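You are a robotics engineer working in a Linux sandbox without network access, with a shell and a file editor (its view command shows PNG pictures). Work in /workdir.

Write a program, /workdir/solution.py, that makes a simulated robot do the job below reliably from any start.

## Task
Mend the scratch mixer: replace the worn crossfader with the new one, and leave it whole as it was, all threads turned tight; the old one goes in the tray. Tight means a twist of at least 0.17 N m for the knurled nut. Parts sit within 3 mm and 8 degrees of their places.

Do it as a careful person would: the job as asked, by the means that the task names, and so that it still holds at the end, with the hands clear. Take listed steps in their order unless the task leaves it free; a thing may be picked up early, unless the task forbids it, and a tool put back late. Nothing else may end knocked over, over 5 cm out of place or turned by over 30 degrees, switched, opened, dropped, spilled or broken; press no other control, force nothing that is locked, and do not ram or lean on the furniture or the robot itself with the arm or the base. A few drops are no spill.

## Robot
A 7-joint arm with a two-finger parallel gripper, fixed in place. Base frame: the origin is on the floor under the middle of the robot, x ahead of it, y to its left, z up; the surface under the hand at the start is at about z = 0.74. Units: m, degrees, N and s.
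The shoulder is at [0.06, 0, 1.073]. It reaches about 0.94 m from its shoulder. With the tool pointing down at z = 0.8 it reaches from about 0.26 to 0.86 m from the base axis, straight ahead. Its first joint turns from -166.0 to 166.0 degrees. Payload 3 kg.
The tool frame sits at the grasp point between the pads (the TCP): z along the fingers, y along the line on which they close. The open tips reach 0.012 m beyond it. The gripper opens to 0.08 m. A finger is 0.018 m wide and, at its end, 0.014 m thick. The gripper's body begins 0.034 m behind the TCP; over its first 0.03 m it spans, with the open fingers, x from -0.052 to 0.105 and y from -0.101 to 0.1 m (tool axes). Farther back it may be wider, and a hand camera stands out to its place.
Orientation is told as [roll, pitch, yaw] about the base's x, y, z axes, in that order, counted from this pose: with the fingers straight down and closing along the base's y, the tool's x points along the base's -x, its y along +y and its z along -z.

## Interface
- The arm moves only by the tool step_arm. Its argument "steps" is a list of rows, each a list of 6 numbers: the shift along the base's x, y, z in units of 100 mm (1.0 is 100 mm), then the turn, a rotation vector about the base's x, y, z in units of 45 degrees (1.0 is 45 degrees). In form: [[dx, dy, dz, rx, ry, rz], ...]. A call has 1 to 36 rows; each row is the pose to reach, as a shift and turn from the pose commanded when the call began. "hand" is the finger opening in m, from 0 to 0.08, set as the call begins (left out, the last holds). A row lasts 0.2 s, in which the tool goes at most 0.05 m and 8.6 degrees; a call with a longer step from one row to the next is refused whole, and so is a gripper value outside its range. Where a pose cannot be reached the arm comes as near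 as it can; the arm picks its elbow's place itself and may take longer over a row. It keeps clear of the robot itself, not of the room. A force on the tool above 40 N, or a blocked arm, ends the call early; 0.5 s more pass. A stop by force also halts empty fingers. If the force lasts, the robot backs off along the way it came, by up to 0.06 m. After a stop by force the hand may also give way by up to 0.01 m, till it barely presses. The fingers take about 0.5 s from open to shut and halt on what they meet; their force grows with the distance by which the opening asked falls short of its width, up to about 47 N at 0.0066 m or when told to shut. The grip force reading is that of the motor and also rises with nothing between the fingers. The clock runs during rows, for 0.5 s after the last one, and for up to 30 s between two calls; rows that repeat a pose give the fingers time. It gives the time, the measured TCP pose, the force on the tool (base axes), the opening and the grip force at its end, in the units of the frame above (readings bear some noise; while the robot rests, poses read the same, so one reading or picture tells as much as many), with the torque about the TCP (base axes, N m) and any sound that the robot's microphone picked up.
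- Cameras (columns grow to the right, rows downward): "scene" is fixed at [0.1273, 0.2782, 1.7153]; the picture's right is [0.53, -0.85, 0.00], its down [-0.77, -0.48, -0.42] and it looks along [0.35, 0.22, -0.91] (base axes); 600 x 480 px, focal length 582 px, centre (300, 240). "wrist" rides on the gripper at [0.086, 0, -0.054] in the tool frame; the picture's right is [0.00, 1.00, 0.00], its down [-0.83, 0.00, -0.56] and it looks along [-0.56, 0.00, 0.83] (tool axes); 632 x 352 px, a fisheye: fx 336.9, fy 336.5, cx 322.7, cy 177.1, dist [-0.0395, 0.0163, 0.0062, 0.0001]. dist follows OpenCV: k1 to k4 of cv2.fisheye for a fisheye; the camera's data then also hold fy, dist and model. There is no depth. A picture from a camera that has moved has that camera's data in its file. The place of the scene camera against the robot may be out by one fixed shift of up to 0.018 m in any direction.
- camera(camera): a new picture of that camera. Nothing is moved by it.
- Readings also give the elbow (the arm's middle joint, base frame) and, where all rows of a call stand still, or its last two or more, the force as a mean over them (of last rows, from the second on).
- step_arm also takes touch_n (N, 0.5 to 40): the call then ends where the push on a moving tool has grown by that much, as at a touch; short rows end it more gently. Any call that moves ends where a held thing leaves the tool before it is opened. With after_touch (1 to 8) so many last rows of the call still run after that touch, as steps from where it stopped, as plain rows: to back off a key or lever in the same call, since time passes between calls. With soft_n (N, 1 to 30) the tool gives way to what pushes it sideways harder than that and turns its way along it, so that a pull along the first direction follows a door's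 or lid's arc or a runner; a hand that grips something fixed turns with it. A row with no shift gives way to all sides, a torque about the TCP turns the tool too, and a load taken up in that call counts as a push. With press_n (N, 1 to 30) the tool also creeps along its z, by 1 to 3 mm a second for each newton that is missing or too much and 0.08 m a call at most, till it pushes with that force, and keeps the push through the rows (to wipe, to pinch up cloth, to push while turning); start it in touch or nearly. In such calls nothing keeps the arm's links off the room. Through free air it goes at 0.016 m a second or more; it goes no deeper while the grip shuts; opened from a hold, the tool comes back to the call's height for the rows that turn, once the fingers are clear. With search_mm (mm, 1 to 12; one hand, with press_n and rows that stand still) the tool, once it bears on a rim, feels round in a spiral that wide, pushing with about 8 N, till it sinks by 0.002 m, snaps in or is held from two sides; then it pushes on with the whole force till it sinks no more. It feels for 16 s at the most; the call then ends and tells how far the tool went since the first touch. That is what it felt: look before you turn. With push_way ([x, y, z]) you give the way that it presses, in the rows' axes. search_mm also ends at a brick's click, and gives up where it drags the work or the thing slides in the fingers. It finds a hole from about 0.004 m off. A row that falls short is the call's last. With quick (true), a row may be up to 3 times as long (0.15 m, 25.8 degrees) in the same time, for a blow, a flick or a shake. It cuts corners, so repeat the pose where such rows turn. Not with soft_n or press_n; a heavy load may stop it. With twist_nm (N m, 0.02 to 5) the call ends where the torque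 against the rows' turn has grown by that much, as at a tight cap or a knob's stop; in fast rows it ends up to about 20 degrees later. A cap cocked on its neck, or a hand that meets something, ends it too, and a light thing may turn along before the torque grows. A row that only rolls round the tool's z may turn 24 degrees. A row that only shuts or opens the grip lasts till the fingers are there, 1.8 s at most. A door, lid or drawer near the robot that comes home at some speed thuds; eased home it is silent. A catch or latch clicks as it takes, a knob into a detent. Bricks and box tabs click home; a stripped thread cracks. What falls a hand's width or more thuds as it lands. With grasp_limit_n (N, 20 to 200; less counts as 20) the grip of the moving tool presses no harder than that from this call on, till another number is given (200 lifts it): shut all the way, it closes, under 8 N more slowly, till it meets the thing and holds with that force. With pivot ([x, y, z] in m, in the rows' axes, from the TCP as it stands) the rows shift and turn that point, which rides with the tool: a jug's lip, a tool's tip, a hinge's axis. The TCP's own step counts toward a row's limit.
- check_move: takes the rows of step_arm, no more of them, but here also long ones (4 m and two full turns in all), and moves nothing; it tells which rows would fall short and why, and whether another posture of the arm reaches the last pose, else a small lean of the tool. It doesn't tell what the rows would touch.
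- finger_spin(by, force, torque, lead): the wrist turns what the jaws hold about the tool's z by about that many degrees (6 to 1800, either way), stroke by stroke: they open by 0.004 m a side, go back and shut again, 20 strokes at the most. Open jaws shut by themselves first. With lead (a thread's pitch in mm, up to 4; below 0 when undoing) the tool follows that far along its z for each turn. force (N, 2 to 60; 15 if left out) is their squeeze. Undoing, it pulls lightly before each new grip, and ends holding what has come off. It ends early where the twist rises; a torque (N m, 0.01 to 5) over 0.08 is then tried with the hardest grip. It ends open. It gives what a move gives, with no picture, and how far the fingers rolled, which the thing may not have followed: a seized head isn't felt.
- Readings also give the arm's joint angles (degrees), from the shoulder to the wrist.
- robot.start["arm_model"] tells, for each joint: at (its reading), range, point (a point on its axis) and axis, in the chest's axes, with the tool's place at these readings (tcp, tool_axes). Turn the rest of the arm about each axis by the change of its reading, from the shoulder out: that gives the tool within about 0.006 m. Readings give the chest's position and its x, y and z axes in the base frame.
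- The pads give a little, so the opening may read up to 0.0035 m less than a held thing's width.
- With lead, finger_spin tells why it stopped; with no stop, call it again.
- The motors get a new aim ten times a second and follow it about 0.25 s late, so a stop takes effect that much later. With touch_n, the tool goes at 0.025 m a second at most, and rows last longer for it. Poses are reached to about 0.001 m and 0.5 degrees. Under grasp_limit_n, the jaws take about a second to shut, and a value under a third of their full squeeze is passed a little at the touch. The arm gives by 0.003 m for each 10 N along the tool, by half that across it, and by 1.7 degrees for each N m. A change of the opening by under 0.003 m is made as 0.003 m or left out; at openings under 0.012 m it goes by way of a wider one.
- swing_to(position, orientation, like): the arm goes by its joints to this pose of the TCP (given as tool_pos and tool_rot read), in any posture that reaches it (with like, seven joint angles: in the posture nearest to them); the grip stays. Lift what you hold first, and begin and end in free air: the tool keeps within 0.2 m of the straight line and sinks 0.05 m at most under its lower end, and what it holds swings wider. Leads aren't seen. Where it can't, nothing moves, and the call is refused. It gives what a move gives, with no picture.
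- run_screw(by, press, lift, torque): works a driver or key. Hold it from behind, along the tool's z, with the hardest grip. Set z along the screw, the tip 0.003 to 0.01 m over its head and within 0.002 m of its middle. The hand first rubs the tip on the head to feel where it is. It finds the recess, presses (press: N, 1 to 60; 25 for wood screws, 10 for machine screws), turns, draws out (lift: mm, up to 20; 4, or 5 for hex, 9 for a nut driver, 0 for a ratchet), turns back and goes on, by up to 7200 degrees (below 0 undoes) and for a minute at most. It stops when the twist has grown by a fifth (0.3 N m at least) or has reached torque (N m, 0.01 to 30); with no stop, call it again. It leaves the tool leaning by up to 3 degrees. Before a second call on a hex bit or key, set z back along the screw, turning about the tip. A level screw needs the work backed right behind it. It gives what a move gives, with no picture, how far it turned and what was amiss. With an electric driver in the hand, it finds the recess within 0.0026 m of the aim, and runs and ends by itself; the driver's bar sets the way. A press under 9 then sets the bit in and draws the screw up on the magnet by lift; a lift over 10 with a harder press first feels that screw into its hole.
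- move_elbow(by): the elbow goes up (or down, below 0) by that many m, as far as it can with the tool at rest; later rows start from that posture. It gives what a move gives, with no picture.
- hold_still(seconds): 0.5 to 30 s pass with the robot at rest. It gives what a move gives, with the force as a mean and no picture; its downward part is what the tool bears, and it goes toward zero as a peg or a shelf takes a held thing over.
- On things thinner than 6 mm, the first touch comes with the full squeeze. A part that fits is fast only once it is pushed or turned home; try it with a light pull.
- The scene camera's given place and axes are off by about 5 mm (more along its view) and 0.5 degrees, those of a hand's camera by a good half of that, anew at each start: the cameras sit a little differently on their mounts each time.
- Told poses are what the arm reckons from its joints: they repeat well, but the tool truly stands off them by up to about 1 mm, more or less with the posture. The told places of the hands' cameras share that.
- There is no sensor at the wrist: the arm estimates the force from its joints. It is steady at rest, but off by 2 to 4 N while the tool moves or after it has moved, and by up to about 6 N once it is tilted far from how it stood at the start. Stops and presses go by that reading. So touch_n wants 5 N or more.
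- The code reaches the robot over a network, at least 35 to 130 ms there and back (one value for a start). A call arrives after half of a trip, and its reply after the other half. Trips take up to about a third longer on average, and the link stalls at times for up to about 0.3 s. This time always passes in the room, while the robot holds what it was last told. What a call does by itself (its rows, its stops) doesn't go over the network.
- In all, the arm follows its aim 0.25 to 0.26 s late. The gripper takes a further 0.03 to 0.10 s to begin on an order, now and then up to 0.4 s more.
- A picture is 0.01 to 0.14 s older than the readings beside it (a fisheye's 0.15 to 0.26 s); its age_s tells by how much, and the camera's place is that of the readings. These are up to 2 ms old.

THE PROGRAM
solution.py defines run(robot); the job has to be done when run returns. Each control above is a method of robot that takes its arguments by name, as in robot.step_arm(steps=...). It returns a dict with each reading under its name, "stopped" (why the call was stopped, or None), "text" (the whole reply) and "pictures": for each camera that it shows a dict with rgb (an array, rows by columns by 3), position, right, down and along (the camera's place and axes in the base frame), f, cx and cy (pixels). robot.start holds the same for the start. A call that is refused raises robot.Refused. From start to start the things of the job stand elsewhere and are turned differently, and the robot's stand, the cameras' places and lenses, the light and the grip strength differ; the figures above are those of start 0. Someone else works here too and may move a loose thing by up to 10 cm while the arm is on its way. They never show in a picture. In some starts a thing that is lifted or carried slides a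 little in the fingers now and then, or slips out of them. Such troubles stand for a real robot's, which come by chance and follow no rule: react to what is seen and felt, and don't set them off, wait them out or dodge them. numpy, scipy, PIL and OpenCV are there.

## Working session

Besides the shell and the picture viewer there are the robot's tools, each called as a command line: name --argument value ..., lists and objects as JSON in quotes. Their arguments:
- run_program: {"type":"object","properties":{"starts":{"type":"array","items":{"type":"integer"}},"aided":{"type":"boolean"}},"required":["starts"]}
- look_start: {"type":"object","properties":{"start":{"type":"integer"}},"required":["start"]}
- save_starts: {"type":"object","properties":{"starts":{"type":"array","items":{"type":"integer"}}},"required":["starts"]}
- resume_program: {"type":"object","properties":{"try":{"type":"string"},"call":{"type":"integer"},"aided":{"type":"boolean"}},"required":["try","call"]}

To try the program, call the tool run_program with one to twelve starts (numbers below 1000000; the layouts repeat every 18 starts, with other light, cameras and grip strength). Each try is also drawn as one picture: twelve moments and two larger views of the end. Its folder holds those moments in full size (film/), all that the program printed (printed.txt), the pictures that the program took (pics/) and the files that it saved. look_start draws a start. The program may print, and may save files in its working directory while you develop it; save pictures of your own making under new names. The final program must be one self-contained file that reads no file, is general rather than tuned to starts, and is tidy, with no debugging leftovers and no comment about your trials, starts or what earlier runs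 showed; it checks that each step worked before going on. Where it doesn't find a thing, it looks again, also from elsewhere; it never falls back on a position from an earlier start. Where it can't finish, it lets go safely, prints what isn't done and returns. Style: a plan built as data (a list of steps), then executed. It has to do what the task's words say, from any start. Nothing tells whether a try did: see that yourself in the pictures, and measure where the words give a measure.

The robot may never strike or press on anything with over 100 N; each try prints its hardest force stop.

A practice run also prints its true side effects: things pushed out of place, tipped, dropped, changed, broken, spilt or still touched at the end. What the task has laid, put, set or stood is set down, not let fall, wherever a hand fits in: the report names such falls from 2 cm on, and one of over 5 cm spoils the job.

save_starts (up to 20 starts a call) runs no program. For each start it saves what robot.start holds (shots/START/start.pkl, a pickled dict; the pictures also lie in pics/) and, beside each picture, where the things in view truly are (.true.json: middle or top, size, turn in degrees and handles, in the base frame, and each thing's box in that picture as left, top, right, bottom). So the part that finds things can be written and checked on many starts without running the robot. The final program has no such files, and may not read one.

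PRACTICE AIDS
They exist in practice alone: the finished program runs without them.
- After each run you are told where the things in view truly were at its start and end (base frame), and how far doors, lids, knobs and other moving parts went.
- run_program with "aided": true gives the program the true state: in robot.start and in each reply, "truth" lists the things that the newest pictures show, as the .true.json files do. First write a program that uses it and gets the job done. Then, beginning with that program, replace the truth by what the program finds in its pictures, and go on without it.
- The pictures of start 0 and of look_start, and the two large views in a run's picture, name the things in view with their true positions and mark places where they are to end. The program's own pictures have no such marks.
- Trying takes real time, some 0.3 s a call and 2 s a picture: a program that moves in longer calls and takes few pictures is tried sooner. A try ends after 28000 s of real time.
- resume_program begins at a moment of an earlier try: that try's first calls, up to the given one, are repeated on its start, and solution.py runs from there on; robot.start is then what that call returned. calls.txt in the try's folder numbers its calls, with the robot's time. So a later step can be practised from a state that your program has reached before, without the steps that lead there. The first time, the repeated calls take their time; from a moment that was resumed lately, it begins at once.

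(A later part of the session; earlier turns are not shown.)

View /tmp/a.png

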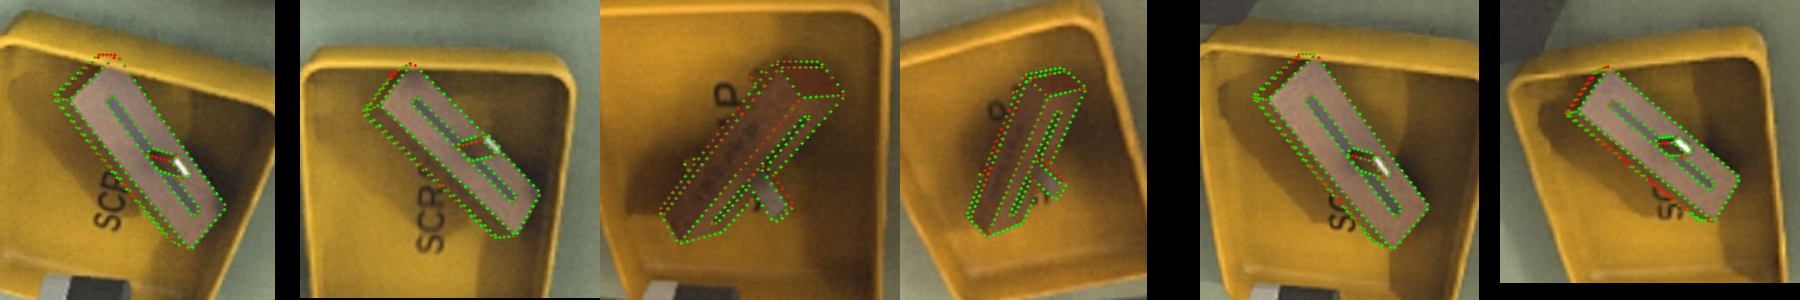

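```bash
cd /workdir && cat build.sh && wc -l src/* && cat src/a_head.py src/b_shapes.py src/c_eye.py
```

```text
#!/bin/bash
cd /workdir
if [ "$1" = final ]; then cat src/[a-z]_*.py > solution.py; else cat src/[a-z]_*.py dev/hook.py $1 > solution.py; fi
python3 -c "import ast;ast.parse(open('solution.py').read())" && wc -l solution.py
   96 src/a_head.py
  147 src/b_shapes.py
  305 src/c_eye.py
   97 src/d_bench.py
  148 src/e_arm.py
   62 src/f_parts.py
  193 src/g_shop.py
  164 src/h_hand.py
  196 src/i_job.py
 1408 total
"""Replace the worn crossfader of a scratch mixer and put the mixer together again.

Things are found by fitting models of them to the pictures. The job is the list PLAN at the
end of the file; every step looks first, checks its own result and is tried again if need be.
Lengths are in metres and angles in degrees, except in the part drawings (millimetres).
A pose is a 4 x 4 matrix in the base frame.
"""
import copy
from collections import namedtuple

import cv2
import numpy as np
from scipy import ndimage
from scipy.spatial.transform import Rotation

TABLE_Z = 0.74
UP = np.array([0.0, 0.0, 1.0])


# ------------------------------------------------------------------ poses

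def shift(x=0.0, y=0.0, z=0.0):
    pose = np.eye(4)
    pose[:3, 3] = x, y, z
    return pose


def turn(x=0.0, y=0.0, z=0.0):
    """The pose that turns by this rotation vector."""
    pose = np.eye(4)
    pose[:3, :3] = Rotation.from_rotvec([x, y, z], degrees=True).as_matrix()
    return pose


def inverse(pose):
    return np.linalg.inv(pose)


def apply(pose, points):
    return np.asarray(points) @ pose[:3, :3].T + pose[:3, 3]


def place_of(pose):
    return pose[..., :3, 3].copy()


def turn_between(first, second):
    """The rotation vector, in base axes, that takes the first pose's axes to the second's."""
    return Rotation.from_matrix(second[:3, :3] @ first[:3, :3].T).as_rotvec(degrees=True)


def angle_between(first, second):
    return np.degrees(np.arccos(np.clip(np.dot(unit(first), unit(second)), -1, 1)))


def nudged(pose, change):
    """The pose shifted and turned about its own origin, both in base axes."""
    result = turn(*change[3:]) @ pose
    result[:3, 3] = pose[:3, 3] + change[:3]
    return result


def unit(vectors):
    vectors = np.asarray(vectors, float)
    return vectors / np.maximum(np.linalg.norm(vectors, axis=-1, keepdims=True), 1e-12)


def bearing(vector):
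    return np.degrees(np.arctan2(vector[..., 1], vector[..., 0]))


def heading(angle):
    return np.array([np.cos(np.radians(angle)), np.sin(np.radians(angle)), 0.0])


def wrap(angle, period=360.0):
    return (angle + period / 2) % period - period / 2


def apart(first, second):
    """The level distance between two places."""
    return np.linalg.norm(np.asarray(first)[..., :2] - np.asarray(second)[..., :2], axis=-1)


def raised(pose, by):
    return shift(z=by) @ pose


def at_least(pose, level):
    return raised(pose, max(0.0, level - pose[2, 3]))


def spun(pose, angle):
    """The pose turned about the upright through its own origin."""
    return nudged(pose, [0, 0, 0, 0, 0, angle])


# ------------------------------------------------------------------ part drawings

def circle(diameter, x=0.0, y=0.0, sides=16):
    angles = (np.arange(sides) + 0.5) * 2 * np.pi / sides
    radius = diameter / 2 / np.cos(np.pi / sides)
    return np.stack([x + radius * np.cos(angles), y + radius * np.sin(angles)], 1)


def rectangle(length, width, x=0.0, y=0.0, corner=0.0):
    signs = np.array([[1, 1], [-1, 1], [-1, -1], [1, -1]])
    corners = signs * [length / 2 - corner, width / 2 - corner] + [x, y]
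    return np.repeat(corners, 3, 0) + circle(2 * corner, sides=12) if corner else corners


class Shape:
    """Convex solids with a colour each, and points along their edges."""

    SPACING = 3.0

    def __init__(self, **fields):
        self.__dict__.update(fields)

    @classmethod
    def prism(cls, outline, low, high, colour, top=None, contrast=0, traced=True):
        """A solid between two outlines. Contrast marks print lighter (+1) or darker (-1)."""
        below = np.c_[outline, np.full(len(outline), low)]
        above = np.c_[outline if top is None else top, np.full(len(outline), high)]
        sides = unit(np.cross(np.roll(below, -1, 0) - below, above - below))
        edges = []
        for i, side in enumerate(sides):
            after = (i + 1) % len(sides)
            edges.append((above[i], above[after], side, UP))
            if not contrast:
                edges.append((below[i], below[after], side, -UP))
                edges.append((below[i], above[i], side, sides[i - 1]))
        rows = []
        for start, end, face, other in edges if traced else []:
            length = np.linalg.norm(end - start)
            count = int(np.ceil(length / max(cls.SPACING, length / 24))) if length > 1.0 else 0
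            for part in (np.arange(count) + 0.5) / max(count, 1):
                point = (start + part * (end - start)) / 1000
                rows.append([point, (end - start) / length, face, other])
        rows = np.reshape(rows, (-1, 4, 3))
        levels = np.r_[(sides * below).sum(1), high, -low] / 1000
        return cls(normals=np.vstack([sides, UP, -UP]), levels=levels,
                   counts=np.array([len(levels)]), colours=np.array([colour]),
                   corners=np.vstack([below, above]) / 1000, points=rows[:, 0],
                   directions=rows[:, 1:], contrasts=np.full(len(rows), contrast))

    @classmethod
    def marking(cls, outline, level, contrast):
        return cls.prism(outline, level - 0.05, level + 0.05, "any", contrast=contrast)

    @classmethod
    def join(cls, *shapes):
        return cls(**{name: np.concatenate([vars(shape)[name] for shape in shapes])
                      for name in vars(shapes[0])})

    def at(self, pose):
        normals = self.normals @ pose[:3, :3].T
        moved = dict(normals=normals, levels=self.levels + normals @ pose[:3, 3],
                     corners=apply(pose, self.corners), points=apply(pose, self.points),
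                     directions=self.directions @ pose[:3, :3].T)
        return Shape(**{**vars(self), **moved})

    def cast(self, origin, rays):
        """How far each unit ray goes before it hits, and which solid it hits."""
        slope = (rays @ self.normals.T).astype(np.float32)
        slope[slope == 0] = 1e-9
        reach = (self.levels - self.normals @ origin).astype(np.float32) / slope
        starts = np.cumsum(self.counts) - self.counts
        enter = np.maximum.reduceat(np.where(slope < 0, reach, -np.inf), starts, axis=1)
        leave = np.minimum.reduceat(np.where(slope > 0, reach, np.inf), starts, axis=1)
        hits = np.where((enter < leave) & (enter > 0), enter, np.inf)
        return hits.min(1), hits.argmin(1)

    def solids(self):
        """The corners of each solid: those of its lower outline, then those of its upper."""
        return np.split(self.corners, np.cumsum(2 * (self.counts - 2))[:-1])

    def middle(self):
        return (self.corners.min(0) + self.corners.max(0)) / 2

    def foot(self):
        return self.corners[:, 2].min()


def draw_mixer():
    """The origin is on the table, under the middle of the crossfader; y points to the back."""
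    solids = [Shape.prism(rectangle(189.6, 219.8, y=76, corner=5), 4, 55, "black"),
              Shape.prism(rectangle(170, 200, y=76), 0, 4, "any", traced=False),
              Shape.marking(rectangle(176, 1.3, y=36), 55, +1)]
    for side in (-1, 1):
        solids += [Shape.prism(circle(4.8, 51 * side, sides=12), 55, 82.4, "any"),
                   Shape.prism(rectangle(14, 8, 40 * side, 106), 55, 67, "any", traced=False),
                   Shape.prism(circle(14, 64 * side, 159, 8), 55, 71, "any", traced=False),
                   Shape.marking(circle(10.2, 22 * side), 55, +1),
                   Shape.marking(circle(6.1, 22 * side), 55.1, -1)]
    return Shape.join(*solids)


def draw_cover():
    solids = [Shape.prism(rectangle(126, 40), 0, 18, "red"),
              Shape.marking(rectangle(56, 4.9), 18, -1)]
    for side in (-1, 1):
        solids.append(Shape.marking(circle(6, 51 * side), 18, -1))
        solids += [Shape.marking(rectangle(1.1, 8, x, 12.5 * side), 18, +1)
                   for x in (-22.5, 0, 22.5)]
    return Shape.join(*solids)


def draw_nut():
    return Shape.join(Shape.prism(circle(14), 0, 5, "steel"),
                      Shape.prism(circle(24.1, sides=24), 5, 15, "steel"),
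                      Shape.marking(circle(5.5), 15, -1))


def draw_cap():
    skirt = rectangle(15, 23.8, corner=1)
    return Shape.join(Shape.prism(skirt, 0, 10, "grey"),
                      Shape.prism(skirt, 10, 17, "grey", top=rectangle(10, 23.8, corner=1)),
                      Shape.marking(rectangle(1.2, 21.6), 17, -1))


def draw_fader(case, board):
    """The origin is under the middle of the circuit board, between the pins."""
    return Shape.join(Shape.prism(rectangle(73.8, 21.8), 0, 2.4, board),
                      Shape.prism(rectangle(73.8, 22), 2.4, 14, case),
                      Shape.prism(rectangle(8, 3), 14, 30, "steel"),
                      Shape.marking(rectangle(56, 3.8), 14, -1),
                      *[Shape.prism(circle(3.6, x, sides=12), -9.8, 0, "gold") for x in (-22, 22)])


def draw_tray():
    return Shape.prism(rectangle(124, 94, corner=8), 0, 25, "yellow",
                       top=rectangle(130, 100, corner=8))


def draw_fingers(gap):
    """Both fingers in the tool frame, drawn a little large."""
    tip = rectangle(20, 18, y=500 * gap + 8.5)
    root = rectangle(30, 30, y=500 * gap + 33)
    finger = Shape.join(Shape.prism(tip, -16, 12, "any", traced=False),
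                        Shape.prism(root, -40, -6, "any", top=tip, traced=False))
    return Shape.join(finger, finger.at(turn(z=180)))


# ------------------------------------------------------------------ seeing

# Log colours are told as lightness, greenness and warmth, counted from those of the table.
TONES = np.array([[1 / 3, 1 / 3, 1 / 3], [-0.5, 1.0, -0.5], [1.0, 0.0, -1.0]], np.float32)
SOFTNESS = np.array([0.3, 0.04, 0.1], np.float32)
EDGE_WEIGHTS = np.array([1.0, 2.5, 0.8], np.float32)
COLOURS = {
    "table": ((-9.0, -0.055, -0.25), (9.0, 0.075, 0.28)),
    "grey": ((-1.0, -0.22, -0.25), (9.0, -0.05, 0.3)),
    "black": ((-9.0, -0.24, -0.45), (-0.3, -0.04, 0.25)),
    "red": ((-9.0, -1.2, 0.3), (9.0, -0.27, 1.6)),
    "rust": ((-9.0, -0.25, 0.3), (0.3, 0.05, 1.3)),
    "board": ((-9.0, 0.07, -0.9), (9.0, 1.0, 0.3)),
    "gold": ((-9.0, -0.05, 0.35), (9.0, 1.0, 2.5)),
    "yellow": ((-9.0, 0.16, 0.8), (9.0, 0.9, 2.5)),
}
UNSEEN = 0.4


class View:
    """One picture with its camera. The screen is whatever stands in front: fingers, a load."""

    def __init__(self, picture, trim=np.eye(4), screen=None):
        self.told = np.eye(4)
        self.told[:3] = np.column_stack(
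            [picture[key] for key in ("right", "down", "along", "position")])
        self.set_trim(trim)
        self.focal = np.array([picture["f"], picture.get("fy", picture["f"])])
        self.centre = np.array([picture["cx"], picture["cy"]])
        self.bend = picture["dist"] if picture.get("model") == "fisheye" else None
        self.screen = screen
        self.rgb = np.asarray(picture["rgb"], np.float32) + 2
        self.size = np.array(self.rgb.shape[1::-1])
        tones = np.log(cv2.GaussianBlur(self.rgb, (0, 0), 1.2)) @ TONES.T
        some = tones[::4, ::4].reshape(-1, 3)
        greenish = some[(abs(some[:, 1] - 0.16) < 0.08) & (abs(some[:, 2] - 0.15) < 0.35)]
        table = np.median(greenish, 0) if len(greenish) > 200 else [4.3, 0.14, 0.15]
        self.tones = tones - np.float32(table)
        self.matches = {}

    def set_trim(self, trim):
        self.pose = self.told @ trim
        self.eye = place_of(self.pose)

    def behind(self, shape):
        """The same picture, with one more thing in the way."""
        view = copy.copy(self)
        view.screen, view.matches = Shape.join(self.screen, shape), {}
        return view

    def bent(self, angle):
        square = angle * angle
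        k1, k2, k3, k4 = self.bend
        return 1 + square * (k1 + square * (k2 + square * (k3 + square * k4)))

    def project(self, points):
        local = (np.asarray(points) - self.eye) @ self.pose[:3, :3]
        if self.bend is None:
            return local[..., :2] / np.maximum(local[..., 2:], 1e-6) * self.focal + self.centre
        radius = np.maximum(np.hypot(local[..., :1], local[..., 1:2]), 1e-12)
        angle = np.arctan2(radius, local[..., 2:])
        return local[..., :2] * angle * self.bent(angle) / radius * self.focal + self.centre

    def rays(self, pixels):
        flat = (np.asarray(pixels) - self.centre) / self.focal
        depth = np.ones_like(flat[..., :1])
        if self.bend is not None:
            angle = radius = np.maximum(np.hypot(flat[..., :1], flat[..., 1:]), 1e-12)
            for _ in range(4):
                angle = radius / self.bent(angle)
            flat, depth = flat / radius * np.sin(angle), np.cos(angle)
        return unit(np.concatenate([flat, depth], -1)) @ self.pose[:3, :3].T

    def on_level(self, pixels, level):
        rays = self.rays(pixels)
        return self.eye + rays * (level - self.eye[2]) / np.minimum(rays[..., 2:], -1e-3)

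    def inside(self, pixels, margin=2):
        return ((pixels >= margin) & (pixels <= self.size - 1 - margin)).all(-1)

    def outline(self, shape):
        """The pixels that a shape covers."""
        mask = np.zeros(self.size[::-1], np.uint8)
        for corners in shape.solids():
            between = [corners + part * (np.roll(corners, step, 0) - corners)
                       for part in (0, 0.25, 0.5, 0.75) for step in (1, len(corners) // 2)]
            pixels = np.clip(self.project(np.vstack(between)), -2000, 2000)
            cv2.fillConvexPoly(mask, cv2.convexHull(np.int32(pixels.round())), 1)
        return mask > 0

    def hidden(self):
        if "hidden" not in self.matches:
            clear = np.zeros(self.size[::-1], bool)
            self.matches["hidden"] = clear if self.screen is None else self.outline(self.screen)
        return self.matches["hidden"]

    def match(self, colour):
        """For each pixel, from 0 to 1, how well it has this colour."""
        if colour not in self.matches:
            low, high = np.float32(COLOURS[colour])
            depth = np.minimum(self.tones - low, high - self.tones) / SOFTNESS
            agreement = np.clip(depth + 0.5, 0, 1)
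            self.matches[colour] = agreement[..., 0] * agreement[..., 1] * agreement[..., 2]
            self.matches[colour][self.hidden()] = UNSEEN
        return self.matches[colour]

    def sample(self, image, pixels, outside=UNSEEN):
        """The image's values at a two-dimensional array of pixels."""
        return cv2.remap(image, np.float32(pixels), None, cv2.INTER_LINEAR,
                         borderMode=cv2.BORDER_CONSTANT, borderValue=outside)


def pixel_grid(corner, counts, stride):
    columns, rows = np.meshgrid(np.arange(counts[0]), np.arange(counts[1]))
    return corner + stride * np.stack([columns, rows], -1)


def colour_search(view, shape, pose, ground, reach):
    """Slide a shape by up to reach to where the colours fit best; gives the score and pose."""
    placed = shape.at(pose)
    middle = placed.middle()
    pixels = view.project(placed.corners)
    low, high = pixels.min(0), pixels.max(0)
    stride = max(1.0, np.sqrt(np.prod(high - low)) / 26)
    corner, counts = low - 3 * stride, np.int32((high - low) / stride) + 8
    rays = view.rays(pixel_grid(corner, counts, stride)).reshape(-1, 3)
    distance, solid = placed.cast(view.eye, rays)
    covered = np.isfinite(distance).reshape(counts[::-1])
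    # Steel looks grey only where it faces up; its sides mirror what is around.
    tops = np.array([corners[:, 2].max() for corners in placed.solids()])[solid]
    on_top = view.eye[2] + np.minimum(distance, 9) * rays[:, 2] > tops - 0.002
    colours = placed.colours[solid]
    colours = np.where(colours == "steel", np.where(on_top, "grey", "any"), colours)
    colours = np.where(covered, colours.reshape(covered.shape), "any")
    around = ndimage.binary_dilation(covered, iterations=3) & ~covered
    slack = int(reach * view.focal[0] / np.linalg.norm(middle - view.eye) / stride)
    window = pixel_grid(corner - slack * stride, counts + 2 * slack, stride)

    def agreement(colour, mask):
        seen = view.sample(view.match(colour), window)
        return cv2.matchTemplate(seen, np.float32(mask), cv2.TM_CCORR) / mask.sum()

    masks = {colour: colours == colour for colour in set(colours.flat) - {"any"}}
    if not masks:
        return 0.0, pose
    weights = {colour: np.sqrt(mask.sum()) for colour, mask in masks.items()}
    within = sum(weights[colour] * agreement(colour, mask) for colour, mask in masks.items())
    scores = within / sum(weights.values()) * (0.2 + 0.8 * agreement(ground, around))
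    row, column = np.unravel_index(scores.argmax(), scores.shape)
    pixel = view.project(middle) + stride * (np.array([column, row]) - slack)
    return max(float(scores.max()), 0.0), shift(*(view.on_level(pixel, middle[2]) - middle)) @ pose


def likely_places(view, colour, ground, size, level, near, reach, count):
    """Places around near where a patch of this colour and size lies on the ground colour."""
    cell = size / 8
    steps = np.arange(-reach - size, reach + size, cell)
    points = np.stack(np.broadcast_arrays(near[0] + steps[:, None], near[1] + steps, level), -1)
    pixels = view.project(points)
    patch = ndimage.gaussian_filter(view.sample(view.match(colour), pixels, 0.0), 1.5)
    plain = view.sample(view.match(ground), pixels)
    wide, narrow = ndimage.uniform_filter(plain, 17), ndimage.uniform_filter(plain, 11)
    scores = patch * np.maximum(17 ** 2 * wide - 11 ** 2 * narrow, 0) / (17 ** 2 - 11 ** 2)
    scores[np.hypot(steps[:, None], steps) > reach] = 0
    scores[view.sample(np.float32(view.hidden()), pixels, 1.0) > 0] = 0
    peaks = (scores == ndimage.maximum_filter(scores, 7)) & (scores > 0.06)
    return points[peaks][np.argsort(-scores[peaks])[:count]]


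def edge_profiles(view, placed, width):
    """The visible edge points, their normals in the picture, and the edge strength across."""
    offsets = placed.points - view.eye
    rays, distance = unit(offsets), np.linalg.norm(offsets, axis=1)
    tangents, faces, others = placed.directions.transpose(1, 0, 2)
    front, other_front = (rays * faces).sum(1) < 0, (rays * others).sum(1) < 0
    rounded = (faces * others).sum(1) > 0.85
    pixels = view.project(placed.points)
    along = view.project(placed.points + 0.001 * tangents) - pixels
    chosen = np.flatnonzero(np.where(rounded, front != other_front, front | other_front)
                            & view.inside(pixels, 5)
                            & (np.linalg.norm(np.cross(rays, tangents), axis=1) > 0.25))
    blockers = placed if view.screen is None else Shape.join(placed, view.screen)
    chosen = chosen[blockers.cast(view.eye, rays[chosen])[0] > distance[chosen] - 0.0005]
    pixels, along = pixels[chosen], unit(along[chosen])
    normals = along[:, ::-1] * [1, -1]
    outward = view.project(placed.points[chosen] + 0.001 * faces[chosen]) - pixels
    normals *= np.where((normals * outward).sum(1, keepdims=True) < 0, -1, 1)
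    steps = np.arange(-width - 1, width + 1.01, 0.5)
    if not len(chosen):
        return chosen, normals, steps[2:-2], np.zeros((0, len(steps) - 4))
    grid = pixels[:, None] + steps[:, None] * normals[:, None]
    strips = sum(cv2.remap(view.rgb, np.float32(grid + side * along[:, None]), None,
                           cv2.INTER_CUBIC, borderMode=cv2.BORDER_REPLICATE)
                 for side in (-2, -1, 0, 1, 2)) / 5
    slopes = (strips[:, 4:] + strips[:, 3:-1] - strips[:, 1:-3] - strips[:, :-4]) / 2
    slopes = slopes / (strips.mean(1, keepdims=True) + 15) @ TONES.T * EDGE_WEIGHTS
    contrasts = placed.contrasts[chosen, None]
    strength = np.where(contrasts == 0, np.linalg.norm(slopes, axis=2),
                        np.maximum(-contrasts * slopes[..., 0], 0))
    return chosen, normals, steps[2:-2], strength


def edge_peaks(steps, strength):
    """Where each profile has an edge, and how much each edge counts (0 to 1)."""
    before, here, after = strength[:, :-2], strength[:, 1:-1], strength[:, 2:]
    is_peak = (here >= before) & (here > after)
    places = steps[1:-1] + 0.25 * (before - after) / np.minimum(before - 2 * here + after, -1e-9)
    floor = np.maximum(0.07, 2.0 * np.percentile(strength, 25, axis=1, keepdims=True))
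    return np.where(is_peak, places, 0), is_peak * here ** 3 / (here ** 3 + floor ** 3)


def edge_fit(views, shape, pose, freedom, spreads=(6, 4, 2, 1, 0.7), axes=np.eye(3), trim=None):
    """Pull a shape onto the edges in the views, and with them the camera's trim if given.

    Freedom tells how far the pose may be off along and about the axes. Gives the
    pose, the share of the visible edges that the pictures bear out, and the trim.
    """
    leeway = np.r_[freedom, [0.003] * 3 + [0.25] * 3 if trim is not None else np.zeros(6)]
    free = np.flatnonzero(leeway)
    state, support = np.zeros(12), 0.0

    def unpack(values):
        moved = nudged(pose, np.r_[axes @ values[:3], axes @ values[3:6]])
        return moved, None if trim is None else nudged(trim, values[6:])

    def seen_at(view, points, values):
        moved, trimmed = unpack(values)
        if trim is not None:
            view.set_trim(trimmed)
        return view.project(apply(moved, points))

    for spread in spreads:
        slopes, places, weights = [], [], []
        for view in views:
            seen_at(view, shape.points[:1], state)
            placed = shape.at(unpack(state)[0])
            chosen, normals, steps, strength = edge_profiles(view, placed, 4 + 2 * int(spread))
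            trials = [seen_at(view, shape.points[chosen], state + 0.01 * leeway * np.eye(12)[i])
                      for i in free]
            base = seen_at(view, shape.points[chosen], state)
            slopes.append(100 * ((np.array(trials) - base) * normals).sum(2).T)
            peak_places, peak_weights = edge_peaks(steps, strength)
            places.append(peak_places)
            weights.append(peak_weights)
        slopes, places, weights = np.vstack(slopes), np.vstack(places), np.vstack(weights)
        if len(slopes) < 12:
            return pose, 0.0, trim
        step = np.zeros(len(free))
        for _ in range(8):
            pull = weights * np.exp(-0.5 * ((places - (slopes @ step)[:, None]) / spread) ** 2)
            pull /= (pull.sum(1, keepdims=True) + 0.15) * (2 * spread) ** 2
            step = np.linalg.solve(slopes.T * pull.sum(1) @ slopes + np.eye(len(free)),
                                   slopes.T @ (pull * places).sum(1) - state[free] / leeway[free])
        state[free] += step * leeway[free]
        misses = places - (slopes @ step)[:, None]
        support = float((weights * np.exp(-0.5 * (misses / 1.2) ** 2)).max(1).mean())
    fitted, trimmed = unpack(state)
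    return fitted, support, trimmed


FLAT = (0.01, 0.01, 0, 0, 0, 5)


def score_of(found):
    return found[0]


def recognise(view, shape, guesses, ground, reach):
    """The best pose within reach of the guesses, with a score from 0 to 1."""
    guesses = [pose for pose in guesses
               if view.inside(view.project(apply(pose, shape.middle())), -20)]
    rough = sorted((colour_search(view, shape, pose, ground, reach) for pose in guesses),
                   key=score_of, reverse=True)
    best = (0.0, None)
    for score, pose in rough[:4]:
        if score > max(0.15, 0.7 * rough[0][0]):
            pose = max((colour_search(view, shape, spun(pose, angle), ground, reach / 4)
                        for angle in (0, -4, 4, -8, 8)), key=score_of)[1]
            pose, support, _ = edge_fit([view], shape, pose, FLAT)
            score = support * colour_search(view, shape, pose, ground, 0)[0] ** 0.5
            best = max(best, (score, pose), key=score_of)
    return best


def resting_poses(shape, rests, place, level):
    """Poses of a shape over a place; a rest is a tilt and the turns in which it looks unlike."""
    poses = []
    for tilt, yaws in rests:
        for yaw in yaws:
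            placed = shape.at(turn(z=yaw) @ tilt)
            x, y = np.asarray(place)[:2] - placed.middle()[:2]
            poses.append(shift(x, y, level - placed.foot()) @ turn(z=yaw) @ tilt)
    return poses


def hunt(view, shape, rests, colour, ground, level, near, reach, count=4):
    """Look for a thing that rests in any way within reach of near; gives (score, pose) pairs."""
    extent = np.sort(np.ptp(shape.corners, axis=0))
    size = (extent[2] + extent[1]) / 2
    places = likely_places(view, colour, ground, size, level + extent[0] / 2, near, reach, count)
    found = [recognise(view, shape, resting_poses(shape, rests, place, level), ground, size / 2)
             for place in places]
    return [(score, pose) for score, pose in found if pose is not None]
```

```bash
cd /workdir && cat src/d_bench.py src/e_arm.py src/f_parts.py
```

```text
# ------------------------------------------------------------------ room on the table

def underside(opening):
    """Points on the lower side of the fingers, the palm and the camera, in the tool frame."""
    points = [(x, side * (500 * opening + out + thick), z)
              for side in (-1, 1) for x in (-9, 0, 9) for thick in (0, 7, 14)
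              for out, z in ((0, 12), (8, -8), (18, -24))]
    points += [(x, y, z) for y in np.linspace(-101, 101, 15)
               for x, z in ((-51, -44), (-34, -38), (-17, -34), (0, -34), (17, -34), (34, -38))]
    points += [(x, y, z) for y in np.linspace(-45, 45, 7)
               for x, z in ((50, -39), (66, -39), (82, -39), (94, -48), (105, -58))]
    return np.array(points) / 1000


WRIST = np.array([0.0, 0.0, -0.207])
UNDER_WRIST = np.vstack([np.c_[circle(width, sides=sides), np.full(sides, -0.085)]
                         for width, sides in ((0.08, 6), (0.16, 12), (0.24, 18))])


def carried(poses, points):
    """For each pose, where these points of its frame are."""
    return points @ poses[:, :3, :3].transpose(0, 2, 1) + poses[:, None, :3, 3]


def hand_points(tools, opening):
    """For each tool pose, the low points of the hand and the wrist."""
    return np.concatenate([carried(tools, underside(opening)),
                           carried(tools, WRIST[None]) + UNDER_WRIST], axis=1)


class Bench:
    """The heights of what stands on the table, carved out of pictures from several sides."""

    CELL = 0.005
    SPAN = 0.75
    LEVELS = (0.0, 0.015, 0.03, 0.045, 0.06, 0.09, 0.13, 0.3)

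    def __init__(self, views, centre):
        self.corner = np.asarray(centre)[:2] - self.SPAN
        count = int(2 * self.SPAN / self.CELL)
        places = self.corner + self.CELL * np.moveaxis(np.indices((count, count)), 0, -1)
        open_air = []
        for level in self.LEVELS[:-1]:
            points = np.dstack([places, np.full((count, count), TABLE_Z + level)])
            seen = [view.sample(view.match("table"), view.project(points), 0.0) for view in views]
            open_air.append(np.max(seen, 0) > 0.7)
        self.heights = np.array(self.LEVELS)[np.argmax(open_air + [np.ones_like(open_air[0])], 0)]
        for index in (1, 2):
            filled = ndimage.binary_opening(~open_air[index], iterations=2)
            self.heights = np.maximum(self.heights, filled * self.LEVELS[index])
        patches, _ = ndimage.label(ndimage.binary_opening(open_air[0], iterations=2))
        top = places[patches == 1 + np.bincount(patches[patches > 0] - 1, minlength=1).argmax()]
        self.table = self.patch(top)
        self.heights[self.patch(np.vstack([top, circle(0.3)])) & ~self.table] = 0

    def cells(self, points):
        cells = np.round((np.asarray(points)[..., :2] - self.corner) / self.CELL)
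        return np.int32(np.clip(cells, 0, len(self.heights) - 1))

    def patch(self, points):
        """The cells within the convex outline of the points."""
        mask = np.zeros(self.heights.shape, np.uint8)
        if len(points):
            cv2.fillConvexPoly(mask, cv2.convexHull(self.cells(points)[:, ::-1].copy()), 1)
        return mask > 0

    def places(self):
        """A grid of places on the table, and how far each is from its edge."""
        cells = np.argwhere(self.table[::4, ::4]) * 4
        margins = self.CELL * ndimage.distance_transform_edt(self.table)
        return self.corner + self.CELL * cells, margins[tuple(cells.T)]

    def block(self, points):
        self.heights = np.maximum(self.heights, 0.03 * self.patch(points))

    def forget(self, shape):
        """Take a thing out of the map, to be put in from its drawing wherever it is."""
        self.heights[ndimage.binary_dilation(self.patch(shape.corners), iterations=3)] = 0

    def with_things(self, shapes):
        heights = self.heights.copy()
        for shape in shapes:
            for corners in shape.solids():
                heights = np.maximum(heights, self.patch(corners) * (corners[:, 2].max() - TABLE_Z))
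        return heights

    def crowding(self, heights, points):
        """For each row of points, how much they are in or close to something."""
        rows, columns = np.moveaxis(self.cells(points), -1, 0)
        cost = 0.0
        for margin, weight in ((0, 30.0), (2, 5.0), (5, 1.0)):
            near = ndimage.maximum_filter(heights, 2 * margin + 1)[rows, columns]
            depth = np.clip(TABLE_Z + near + 0.004 - points[..., 2], 0, 0.015) * (near > 0)
            cost = cost + weight * depth.sum(-1)
        return cost



# ------------------------------------------------------------------ moving

DOWN = turn(y=180)
MIDDLE_YAW = 45  # the middle of the last joint's range, counted from the outward direction
CRUISE_Z = TABLE_Z + 0.125
TOUCH = 7
PITCH = 0.0008


class Setback(Exception):
    """Something did not work out; the step may work when it is begun afresh."""


def tool_at(place, yaw, lean=0.0):
    """A tool pose. A lean above 0 turns the camera upward, one below 0 toward the table."""
    return shift(*place) @ turn(z=yaw) @ DOWN @ turn(y=lean)


def wind_of(tool):
    """How far the last joint is from the middle of its range."""
    return wrap(bearing(tool[..., :3, 1]) - 90 - bearing(place_of(tool)) - MIDDLE_YAW)


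def yaw_of(tool):
    """The tool's yaw as the last joint reaches it, not wrapped."""
    return bearing(place_of(tool)) + MIDDLE_YAW + wind_of(tool)


def path(start, goal, step, swing):
    """Poses from start to goal, at most step and swing apart."""
    first, change = yaw_of(start), yaw_of(goal) - yaw_of(start)
    tilted = turn(z=-first) @ start
    tilt = turn_between(tilted, turn(z=-first - change) @ goal)
    way = place_of(goal) - place_of(start)
    count = max(np.linalg.norm(way) / step, (abs(change) + np.linalg.norm(tilt)) / swing)
    poses = []
    for part in np.linspace(0, 1, int(count) + 2)[1:]:
        poses.append(turn(z=first + part * change) @ turn(*(part * tilt)) @ tilted)
        poses[-1][:3, 3] = place_of(start) + part * way
    return poses


def rows_for(start, poses):
    rows, before = [], np.zeros(3)
    for pose in poses:
        rotation = turn_between(start, pose)
        if np.linalg.norm(rotation - before) > 180:
            rotation -= 360 * unit(rotation)
        rows.append(np.r_[10 * (place_of(pose) - place_of(start)), rotation / 45].tolist())
        before = rotation
    return rows


class Arm:
    """The robot's controls in terms of tool poses. The aim is the pose last commanded."""

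    def __init__(self, robot):
        self.robot = robot
        self.shoulder = np.add(robot.start["chest position"], robot.start["arm_model"]["point"][1])
        self.load = None
        self.note(robot.start)

    def note(self, reply, aim=None):
        """Take in the readings, and notice if the load has gone."""
        roll, pitch, yaw = reply["tool_rot"]
        self.pose = shift(*reply["tool_pos"]) @ turn(z=yaw) @ turn(y=pitch) @ turn(x=roll) @ DOWN
        self.gap, self.text = reply["finger_gap"], reply["text"]
        arrived = not reply["stopped"] and "out of reach" not in self.text
        self.aim = aim if arrived and aim is not None else self.pose
        if self.load and self.gap < self.load.grip.width - 0.004:
            raise Setback(f"the {self.unload().name} slipped out of the fingers")
        return arrived

    def unload(self):
        part, self.load = self.load, None
        part.pose = self.pose @ part.hold
        return part

    def follow(self, poses, **options):
        """Go through the poses; tells whether nothing cut the move short."""
        for first in range(0, len(poses), 36):
            batch = poses[first:first + 36]
            reply = self.robot.step_arm(steps=rows_for(self.aim, batch), **options)
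            if not self.note(reply, batch[-1]):
                return False
        return True

    def route(self, goal, step, swing):
        """The way to a pose over everything low, with a halt at each corner."""
        stops = [self.aim, at_least(self.aim, CRUISE_Z), at_least(goal, CRUISE_Z), goal]
        if apart(place_of(self.aim), place_of(goal)) < 0.015 \
                and np.linalg.norm(turn_between(self.aim, goal)) < 15:
            stops = [self.aim, goal]
        poses = []
        for start, end in zip(stops, stops[1:]):
            if not np.allclose(start, end):
                poses += path(start, end, step, swing) + [end]
        return poses or [goal]

    def can_reach(self, goal):
        rows = rows_for(self.aim, self.route(goal, 0.15, 40))
        return "fall short" not in self.robot.check_move(steps=rows)["text"]

    def travel(self, goal, **options):
        step, swing = (0.03, 12) if self.load else (0.055, 18)
        if not self.follow(self.route(goal, step, swing), quick=True, **options):
            raise Setback("the arm did not get where it was sent")
        error = np.r_[place_of(self.pose) - place_of(goal), turn_between(goal, self.pose)]
        self.aim = nudged(goal, error / 2)

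    def feel(self, goal, touch=TOUCH):
        """Go straight and slowly to a pose; tells whether something was met on the way."""
        start = self.aim
        if self.follow(path(start, goal, 0.005, 5), touch_n=touch):
            return False
        if "on the row's line" in self.text:
            way = unit(place_of(goal) - place_of(start))
            self.aim = shift(*way * (way @ (place_of(self.pose) - place_of(start)))) @ start
        return True

    def rise(self, by):
        goal = raised(self.aim, by)
        return self.follow(path(self.aim, goal, 0.015, 5) + [goal])

    def press(self, force, **options):
        rows = rows_for(self.aim, [self.aim] * 5)
        self.note(self.robot.step_arm(steps=rows, press_n=force, push_way=[0, 0, -1], **options))

    def fingers(self, opening, force=200):
        self.follow([self.aim], hand=opening, grasp_limit_n=force)

    def roll(self, wind, opening):
        """Set the fingers, then roll the tool to a wind; shut fingers follow a nut's thread."""
        angle = wind - wind_of(self.aim)
        rise = PITCH * angle / 360 if opening < 0.024 else 0.0
        goal = raised(spun(self.aim, angle), rise)
        poses = [self.aim] + path(self.aim, goal, 0.01, 23.5)
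        self.follow(poses, hand=opening, grasp_limit_n=200, quick=True)

    def spin_tight(self, torque):
        """Do up the nut between the fingers; tells whether it took that torque."""
        self.note(self.robot.finger_spin(by=360, force=25, torque=torque, lead=1000 * PITCH))
        return "rose to the torque" in self.text

    def picture(self, camera):
        return self.robot.camera(camera=camera)["pictures"][camera]


# ------------------------------------------------------------------ the things of the job

UPRIGHT, ON_SIDE, ON_END, ON_TOP = np.eye(4), turn(x=90), turn(y=90), turn(x=180)
HALF_TURN, FULL_TURN = range(0, 180, 20), range(0, 360, 20)
MIXER_TOP, TRAY_FLOOR, NUT_HEIGHT = 0.055, 0.004, 0.015

# A grip is the tool's pose in the part's frame, with the part's width and the opening before.
Grip = namedtuple("Grip", "frame width opening force")
# A fit is the part's pose on the mixer, how far above that it first meets it, and its push.
Fit = namedtuple("Fit", "seat entry push")

# A fader on its side is stood up by a leaning hand that holds its ends; it is moved by its top edge.
TILTING_GRIP = Grip(inverse(ON_SIDE) @ tool_at((0, -0.011, 0.006), -90, 52), 0.0735, 0.08, 40)
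MOVING_GRIPS = [Grip(inverse(ON_SIDE) @ tool_at((0, -0.007, 0.015), yaw + half), width, opening, 40)
                for yaw, width, opening in ((0, 0.0135, 0.04), (90, 0.0735, 0.08))
                for half in (0, 180)]


class Part:
    """A thing, the ways in which it can rest, and what is known of it.

    It is seated on the mixer, or held (hold is its pose in the tool frame), or loose at pose.
    """

    def __init__(self, name, shape, colour, rests, top_grip=None, fit=None, seated=True, sure=0.47):
        self.name, self.shape, self.colour, self.rests = name, shape, colour, rests
        self.top_grip, self.fit, self.seated, self.sure = top_grip, fit, seated, sure
        self.pose = self.hold = self.grip = None

    def placed(self):
        return self.shape.at(self.pose)

    def is_nut(self):
        return self.name.endswith("nut")

    def upright(self):
        return self.pose[2, 2] > 0.9


def make_parts():
    fader = dict(rests=[(ON_SIDE, FULL_TURN), (UPRIGHT, HALF_TURN)],
                 top_grip=Grip(tool_at((0, 0, 0.014), 180), 0.0215, 0.04, 45),
                 fit=Fit(shift(z=MIXER_TOP), 0.010, 26))
    parts = [
        Part("cap", draw_cap(), "grey",
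             [(UPRIGHT, HALF_TURN), (ON_END, FULL_TURN), (ON_SIDE, FULL_TURN)],
             Grip(tool_at((0, 0, 0.014), 90), 0.0147, 0.036, 35), Fit(shift(z=0.075), 0.010, 15)),
        Part("cover", draw_cover(), "red", [(UPRIGHT, HALF_TURN)],
             Grip(tool_at((0, 0, 0.015), 180), 0.0395, 0.06, 40),
             Fit(shift(z=MIXER_TOP), 0.028, 8)),
        Part("worn fader", draw_fader("rust", "any"), "rust", **fader),
        Part("new fader", draw_fader("steel", "board"), "grey", seated=False, **fader),
        Part("tray", draw_tray(), "yellow", [(UPRIGHT, HALF_TURN)], seated=False, sure=0.3),
    ]
    parts += [Part(f"{side} nut", draw_nut(), "grey",
                   [(UPRIGHT, [0]), (ON_TOP, [0]), (ON_SIDE, FULL_TURN)],
                   Grip(tool_at((0, 0, 0.015), 180), 0.024, 0.04, 40),
                   Fit(shift(x, 0, 0.073), 0.010, 6))
              for side, x in (("left", -0.051), ("right", 0.051))]
    return {part.name: part for part in parts}
```

```bash
cd /workdir && cat src/g_shop.py
```

```text
# ------------------------------------------------------------------ knowing where things are

# Tool places and yaws in the mixer's frame from which the hand camera's mounting is worked out.
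CLOSE_UPS = [((0.07, -0.02, 0.15), 45), ((0.0, 0.0, 0.125), 90),
             ((-0.07, -0.02, 0.15), 135), ((0.0, 0.0, 0.13), 180)]


def overview(azimuth, from_behind=False):
    radius, yaw = (0.6, azimuth + 140) if from_behind else (0.39, azimuth)
    return tool_at(radius * heading(azimuth) + (TABLE_Z + 0.35) * UP, yaw)


class Workshop:
    """The arm, the mixer, the parts and the room around them."""

    def __init__(self, robot):
        self.arm = Arm(robot)
        self.parts = make_parts()
        self.trim = np.eye(4)
        self.mixer = self.bench = None

    def look(self, tool=None, **options):
        """A view from the hand camera, from this pose if one is given."""
        if tool is not None:
            self.arm.travel(tool, **options)
        view = View(self.arm.picture("wrist"), self.trim,
                    draw_fingers(self.arm.gap).at(self.arm.pose))
        return self.past_load(view) if self.arm.load else view

    def past_load(self, view):
        """See how the load now sits in the fingers; gives the view with the load in the way."""
        part, tool = self.arm.load, self.arm.pose
        tries = [edge_fit([view], part.shape, tool @ shift(z=slid) @ part.hold,
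                          (0.004, 0.0007, 0.004, 1, 6, 1), axes=tool[:3, :3])
                 for slid in (0, 0.004)]
        pose, support, _ = max(tries, key=lambda found: found[1])
        seen = inverse(tool) @ pose
        moved = np.linalg.norm(place_of(seen) - place_of(part.hold)) > 0.0015
        if support > 0.45 and (moved or np.linalg.norm(turn_between(part.hold, seen)) > 3):
            part.hold = seen
        return view.behind(part.shape.at(tool @ part.hold))

    def assembly(self, without=None):
        return Shape.join(draw_mixer(), *[part.shape.at(part.fit.seat) for part in
                                          self.parts.values() if part.seated and part is not without])

    def loose(self, without=None):
        return [part for part in self.parts.values() if part.pose is not None
                and not part.seated and part not in (without, self.arm.load)]

    def seat_of(self, part):
        return self.mixer @ part.fit.seat

    def find_mixer(self):
        """Pick the mixer out in a wide view, and make sure of it from above."""
        shape, ahead = self.assembly(), bearing(place_of(self.arm.pose))
        for side in (None, 0, 40, -40, 80, -80):
            view = View(self.arm.picture("scene")) if side is None \
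                else self.look(overview(ahead + side))
            found = hunt(view, shape, [(UPRIGHT, range(0, 360, 15))], "black", "table",
                         TABLE_Z, 0.4 * heading(ahead), 0.7)
            score, pose = max(found, key=score_of, default=(0, None))
            if score > 0.4:
                view = self.look(pose @ tool_at((0, -0.04, 0.25), 90))
                score, pose = recognise(view, shape, [pose], "table", 0.04)
                if score > 0.4:
                    self.mixer = pose
                    return view
        raise Setback("the mixer is not to be found")

    def track_mixer(self, view):
        pose, support, _ = edge_fit([view], self.assembly(), self.mixer, (0.003, 0.003, 0, 0, 0, 1))
        if support < 0.45:
            self.find_mixer()
            raise Setback("the mixer was not where it had been")
        self.mixer = pose

    def calibrate(self, views):
        views = views + [self.look(self.mixer @ tool_at(*close_up)) for close_up in CLOSE_UPS]
        mixer, support, trim = edge_fit(views, self.assembly(), self.mixer, FLAT,
                                        (8, 6, 4, 3, 2, 1, 0.7, 0.7), trim=np.eye(4))
        if support < 0.55:
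            raise Setback("the views of the mixer do not agree")
        self.mixer, self.trim = mixer, trim
        return views

    def map_bench(self, views=()):
        """Map what stands on the table; the things of the job are kept apart from the map."""
        ahead = bearing(place_of(self.mixer))
        wide = [self.look(overview(ahead + side)) for side in (25, -10, -45)]
        wide += [self.look(overview(ahead + side, True)) for side in (-45, -20, 10)]
        self.bench = Bench(wide + list(views), 0.4 * heading(ahead))
        for shape in self.things():
            self.bench.forget(shape)
        return wide

    def things(self, without=None):
        return [self.assembly(without).at(self.mixer)] + [part.placed() for part in self.loose(without)]

    def surfaces(self, part):
        """The colour, the level and the cells of what a part may rest on."""
        found = [("black", TABLE_Z + MIXER_TOP, self.bench.patch(draw_mixer().at(self.mixer).corners))]
        tray = self.parts["tray"]
        if tray.pose is not None and part is not tray:
            found.append(("yellow", TABLE_Z + TRAY_FLOOR, self.bench.patch(tray.placed().corners)))
        return found + [("table", TABLE_Z, self.bench.table & ~np.any([f[2] for f in found], 0))]

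    def surface_under(self, part, pose):
        cell = tuple(self.bench.cells(apply(pose, part.shape.middle())))
        return next(((ground, level) for ground, level, cells in self.surfaces(part) if cells[cell]),
                    ("none", TABLE_Z))

    def sightings(self, part, view, near, reach):
        """The poses in which a view may show the part, the likeliest first."""
        alike = [other for other in self.loose(part) if other.colour == part.colour]
        alike = [place_of(other.pose) for other in alike] \
            + [place_of(self.seat_of(other)) for other in self.parts.values() if other.seated]
        found = [(score, pose) for ground, level, _ in self.surfaces(part)
                 for score, pose in hunt(view, part.shape, part.rests, part.colour, ground, level,
                                         near, reach)
                 if score > 0.65 * part.sure and self.surface_under(part, pose)[0] == ground
                 and all(apart(place_of(pose), place) > 0.012 for place in alike)]
        return sorted(found, key=score_of, reverse=True)

    def shows(self, view, part, pose):
        """Tells whether the part is at about this pose, and notes just where it is."""
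        ground, _ = self.surface_under(part, pose)
        if ground == "none":
            return False
        score, pose = recognise(view, part.shape, [pose], ground, 0.015)
        if score > part.sure:
            part.pose = pose
        return score > part.sure

    def lookout(self, place, level, sides=(0, 45, -45, 90, -90, 135)):
        """The handiest pose at this level from which a place is in full view."""
        back = max(0.0, 0.45 * (level - CRUISE_Z))
        tools = [tool_at([*(place - back * heading(yaw))[:2], level], yaw)
                 for yaw in bearing(place) + np.array(sides)]
        tools += [shift(*-0.06 * heading(bearing(place))) @ tool for tool in tools]
        return tools[np.argmin(self.awkwardness(tools, 0.08) + 0.01 * np.arange(len(tools)))]

    def locate(self, part):
        """Find a loose part: where it was, then around there, then all over the bench."""
        tried = []

        def is_at(pose):
            if any(np.abs(pose - other).max() < 0.01 for other in tried):
                return False
            tried.append(pose)
            return self.shows(self.look(self.lookout(place_of(pose), CRUISE_Z)), part, pose)

        ahead = bearing(place_of(self.mixer))
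        searches = [(overview(ahead + side), 0.6 * heading(ahead + side), 0.4)
                    for side in (-10, 25, -45, -75, 55)]
        if part.pose is not None:
            near = place_of(part.pose)
            if is_at(part.pose):
                return
            searches[:0] = [(self.lookout(near, TABLE_Z + 0.2, sides), near, 0.2)
                            for sides in ((0, 30, -30), (90, 120, -90))]
        for tool, near, reach in searches:
            if any(is_at(pose) for _, pose in self.sightings(part, self.look(tool), near, reach)[:2]):
                return
        raise Setback(f"the {part.name} is not to be found")

    def standoff(self, part, view):
        """How far a part stands above its seat; a lot if it is not seen there."""
        seat = self.seat_of(part)
        view = view.behind(self.assembly(part).at(self.mixer))
        tries = [edge_fit([view], part.shape, raised(seat, height), (5e-4, 5e-4, 0.004, 0, 0, 0))
                 for height in (0, 0.004, 0.008)]
        pose, support, _ = max(tries, key=lambda found: found[1])
        return pose[2, 3] - seat[2, 3] if support > 0.4 else np.inf

    def awkwardness(self, tools, opening, without=None, more=np.zeros((0, 3))):
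        """For each tool pose, a cost for crowding and strain; more points may ride along."""
        tools = np.asarray(tools)
        heights = self.bench.with_things(self.things(without))
        points = np.concatenate([hand_points(tools, opening), carried(tools, more)], axis=1)
        stretch = np.linalg.norm(carried(tools, WRIST[None])[:, 0] - self.arm.shoulder, axis=1)
        wind = abs(wind_of(tools))
        leaning_along = abs((tools[:, :2, 2] * unit(tools[:, :2, 3])).sum(1))
        return (self.bench.crowding(heights, points) + 40 * np.maximum(stretch - 0.77, 0)
                + np.maximum(wind - 135, 0) / 30 + wind / 2000 + 0.5 * leaning_along ** 2)

    def first_in_reach(self, tools, costs):
        for index in np.argsort(costs)[:25]:
            if self.arm.can_reach(tools[index]):
                return index
        raise Setback("no pose is in reach")
```

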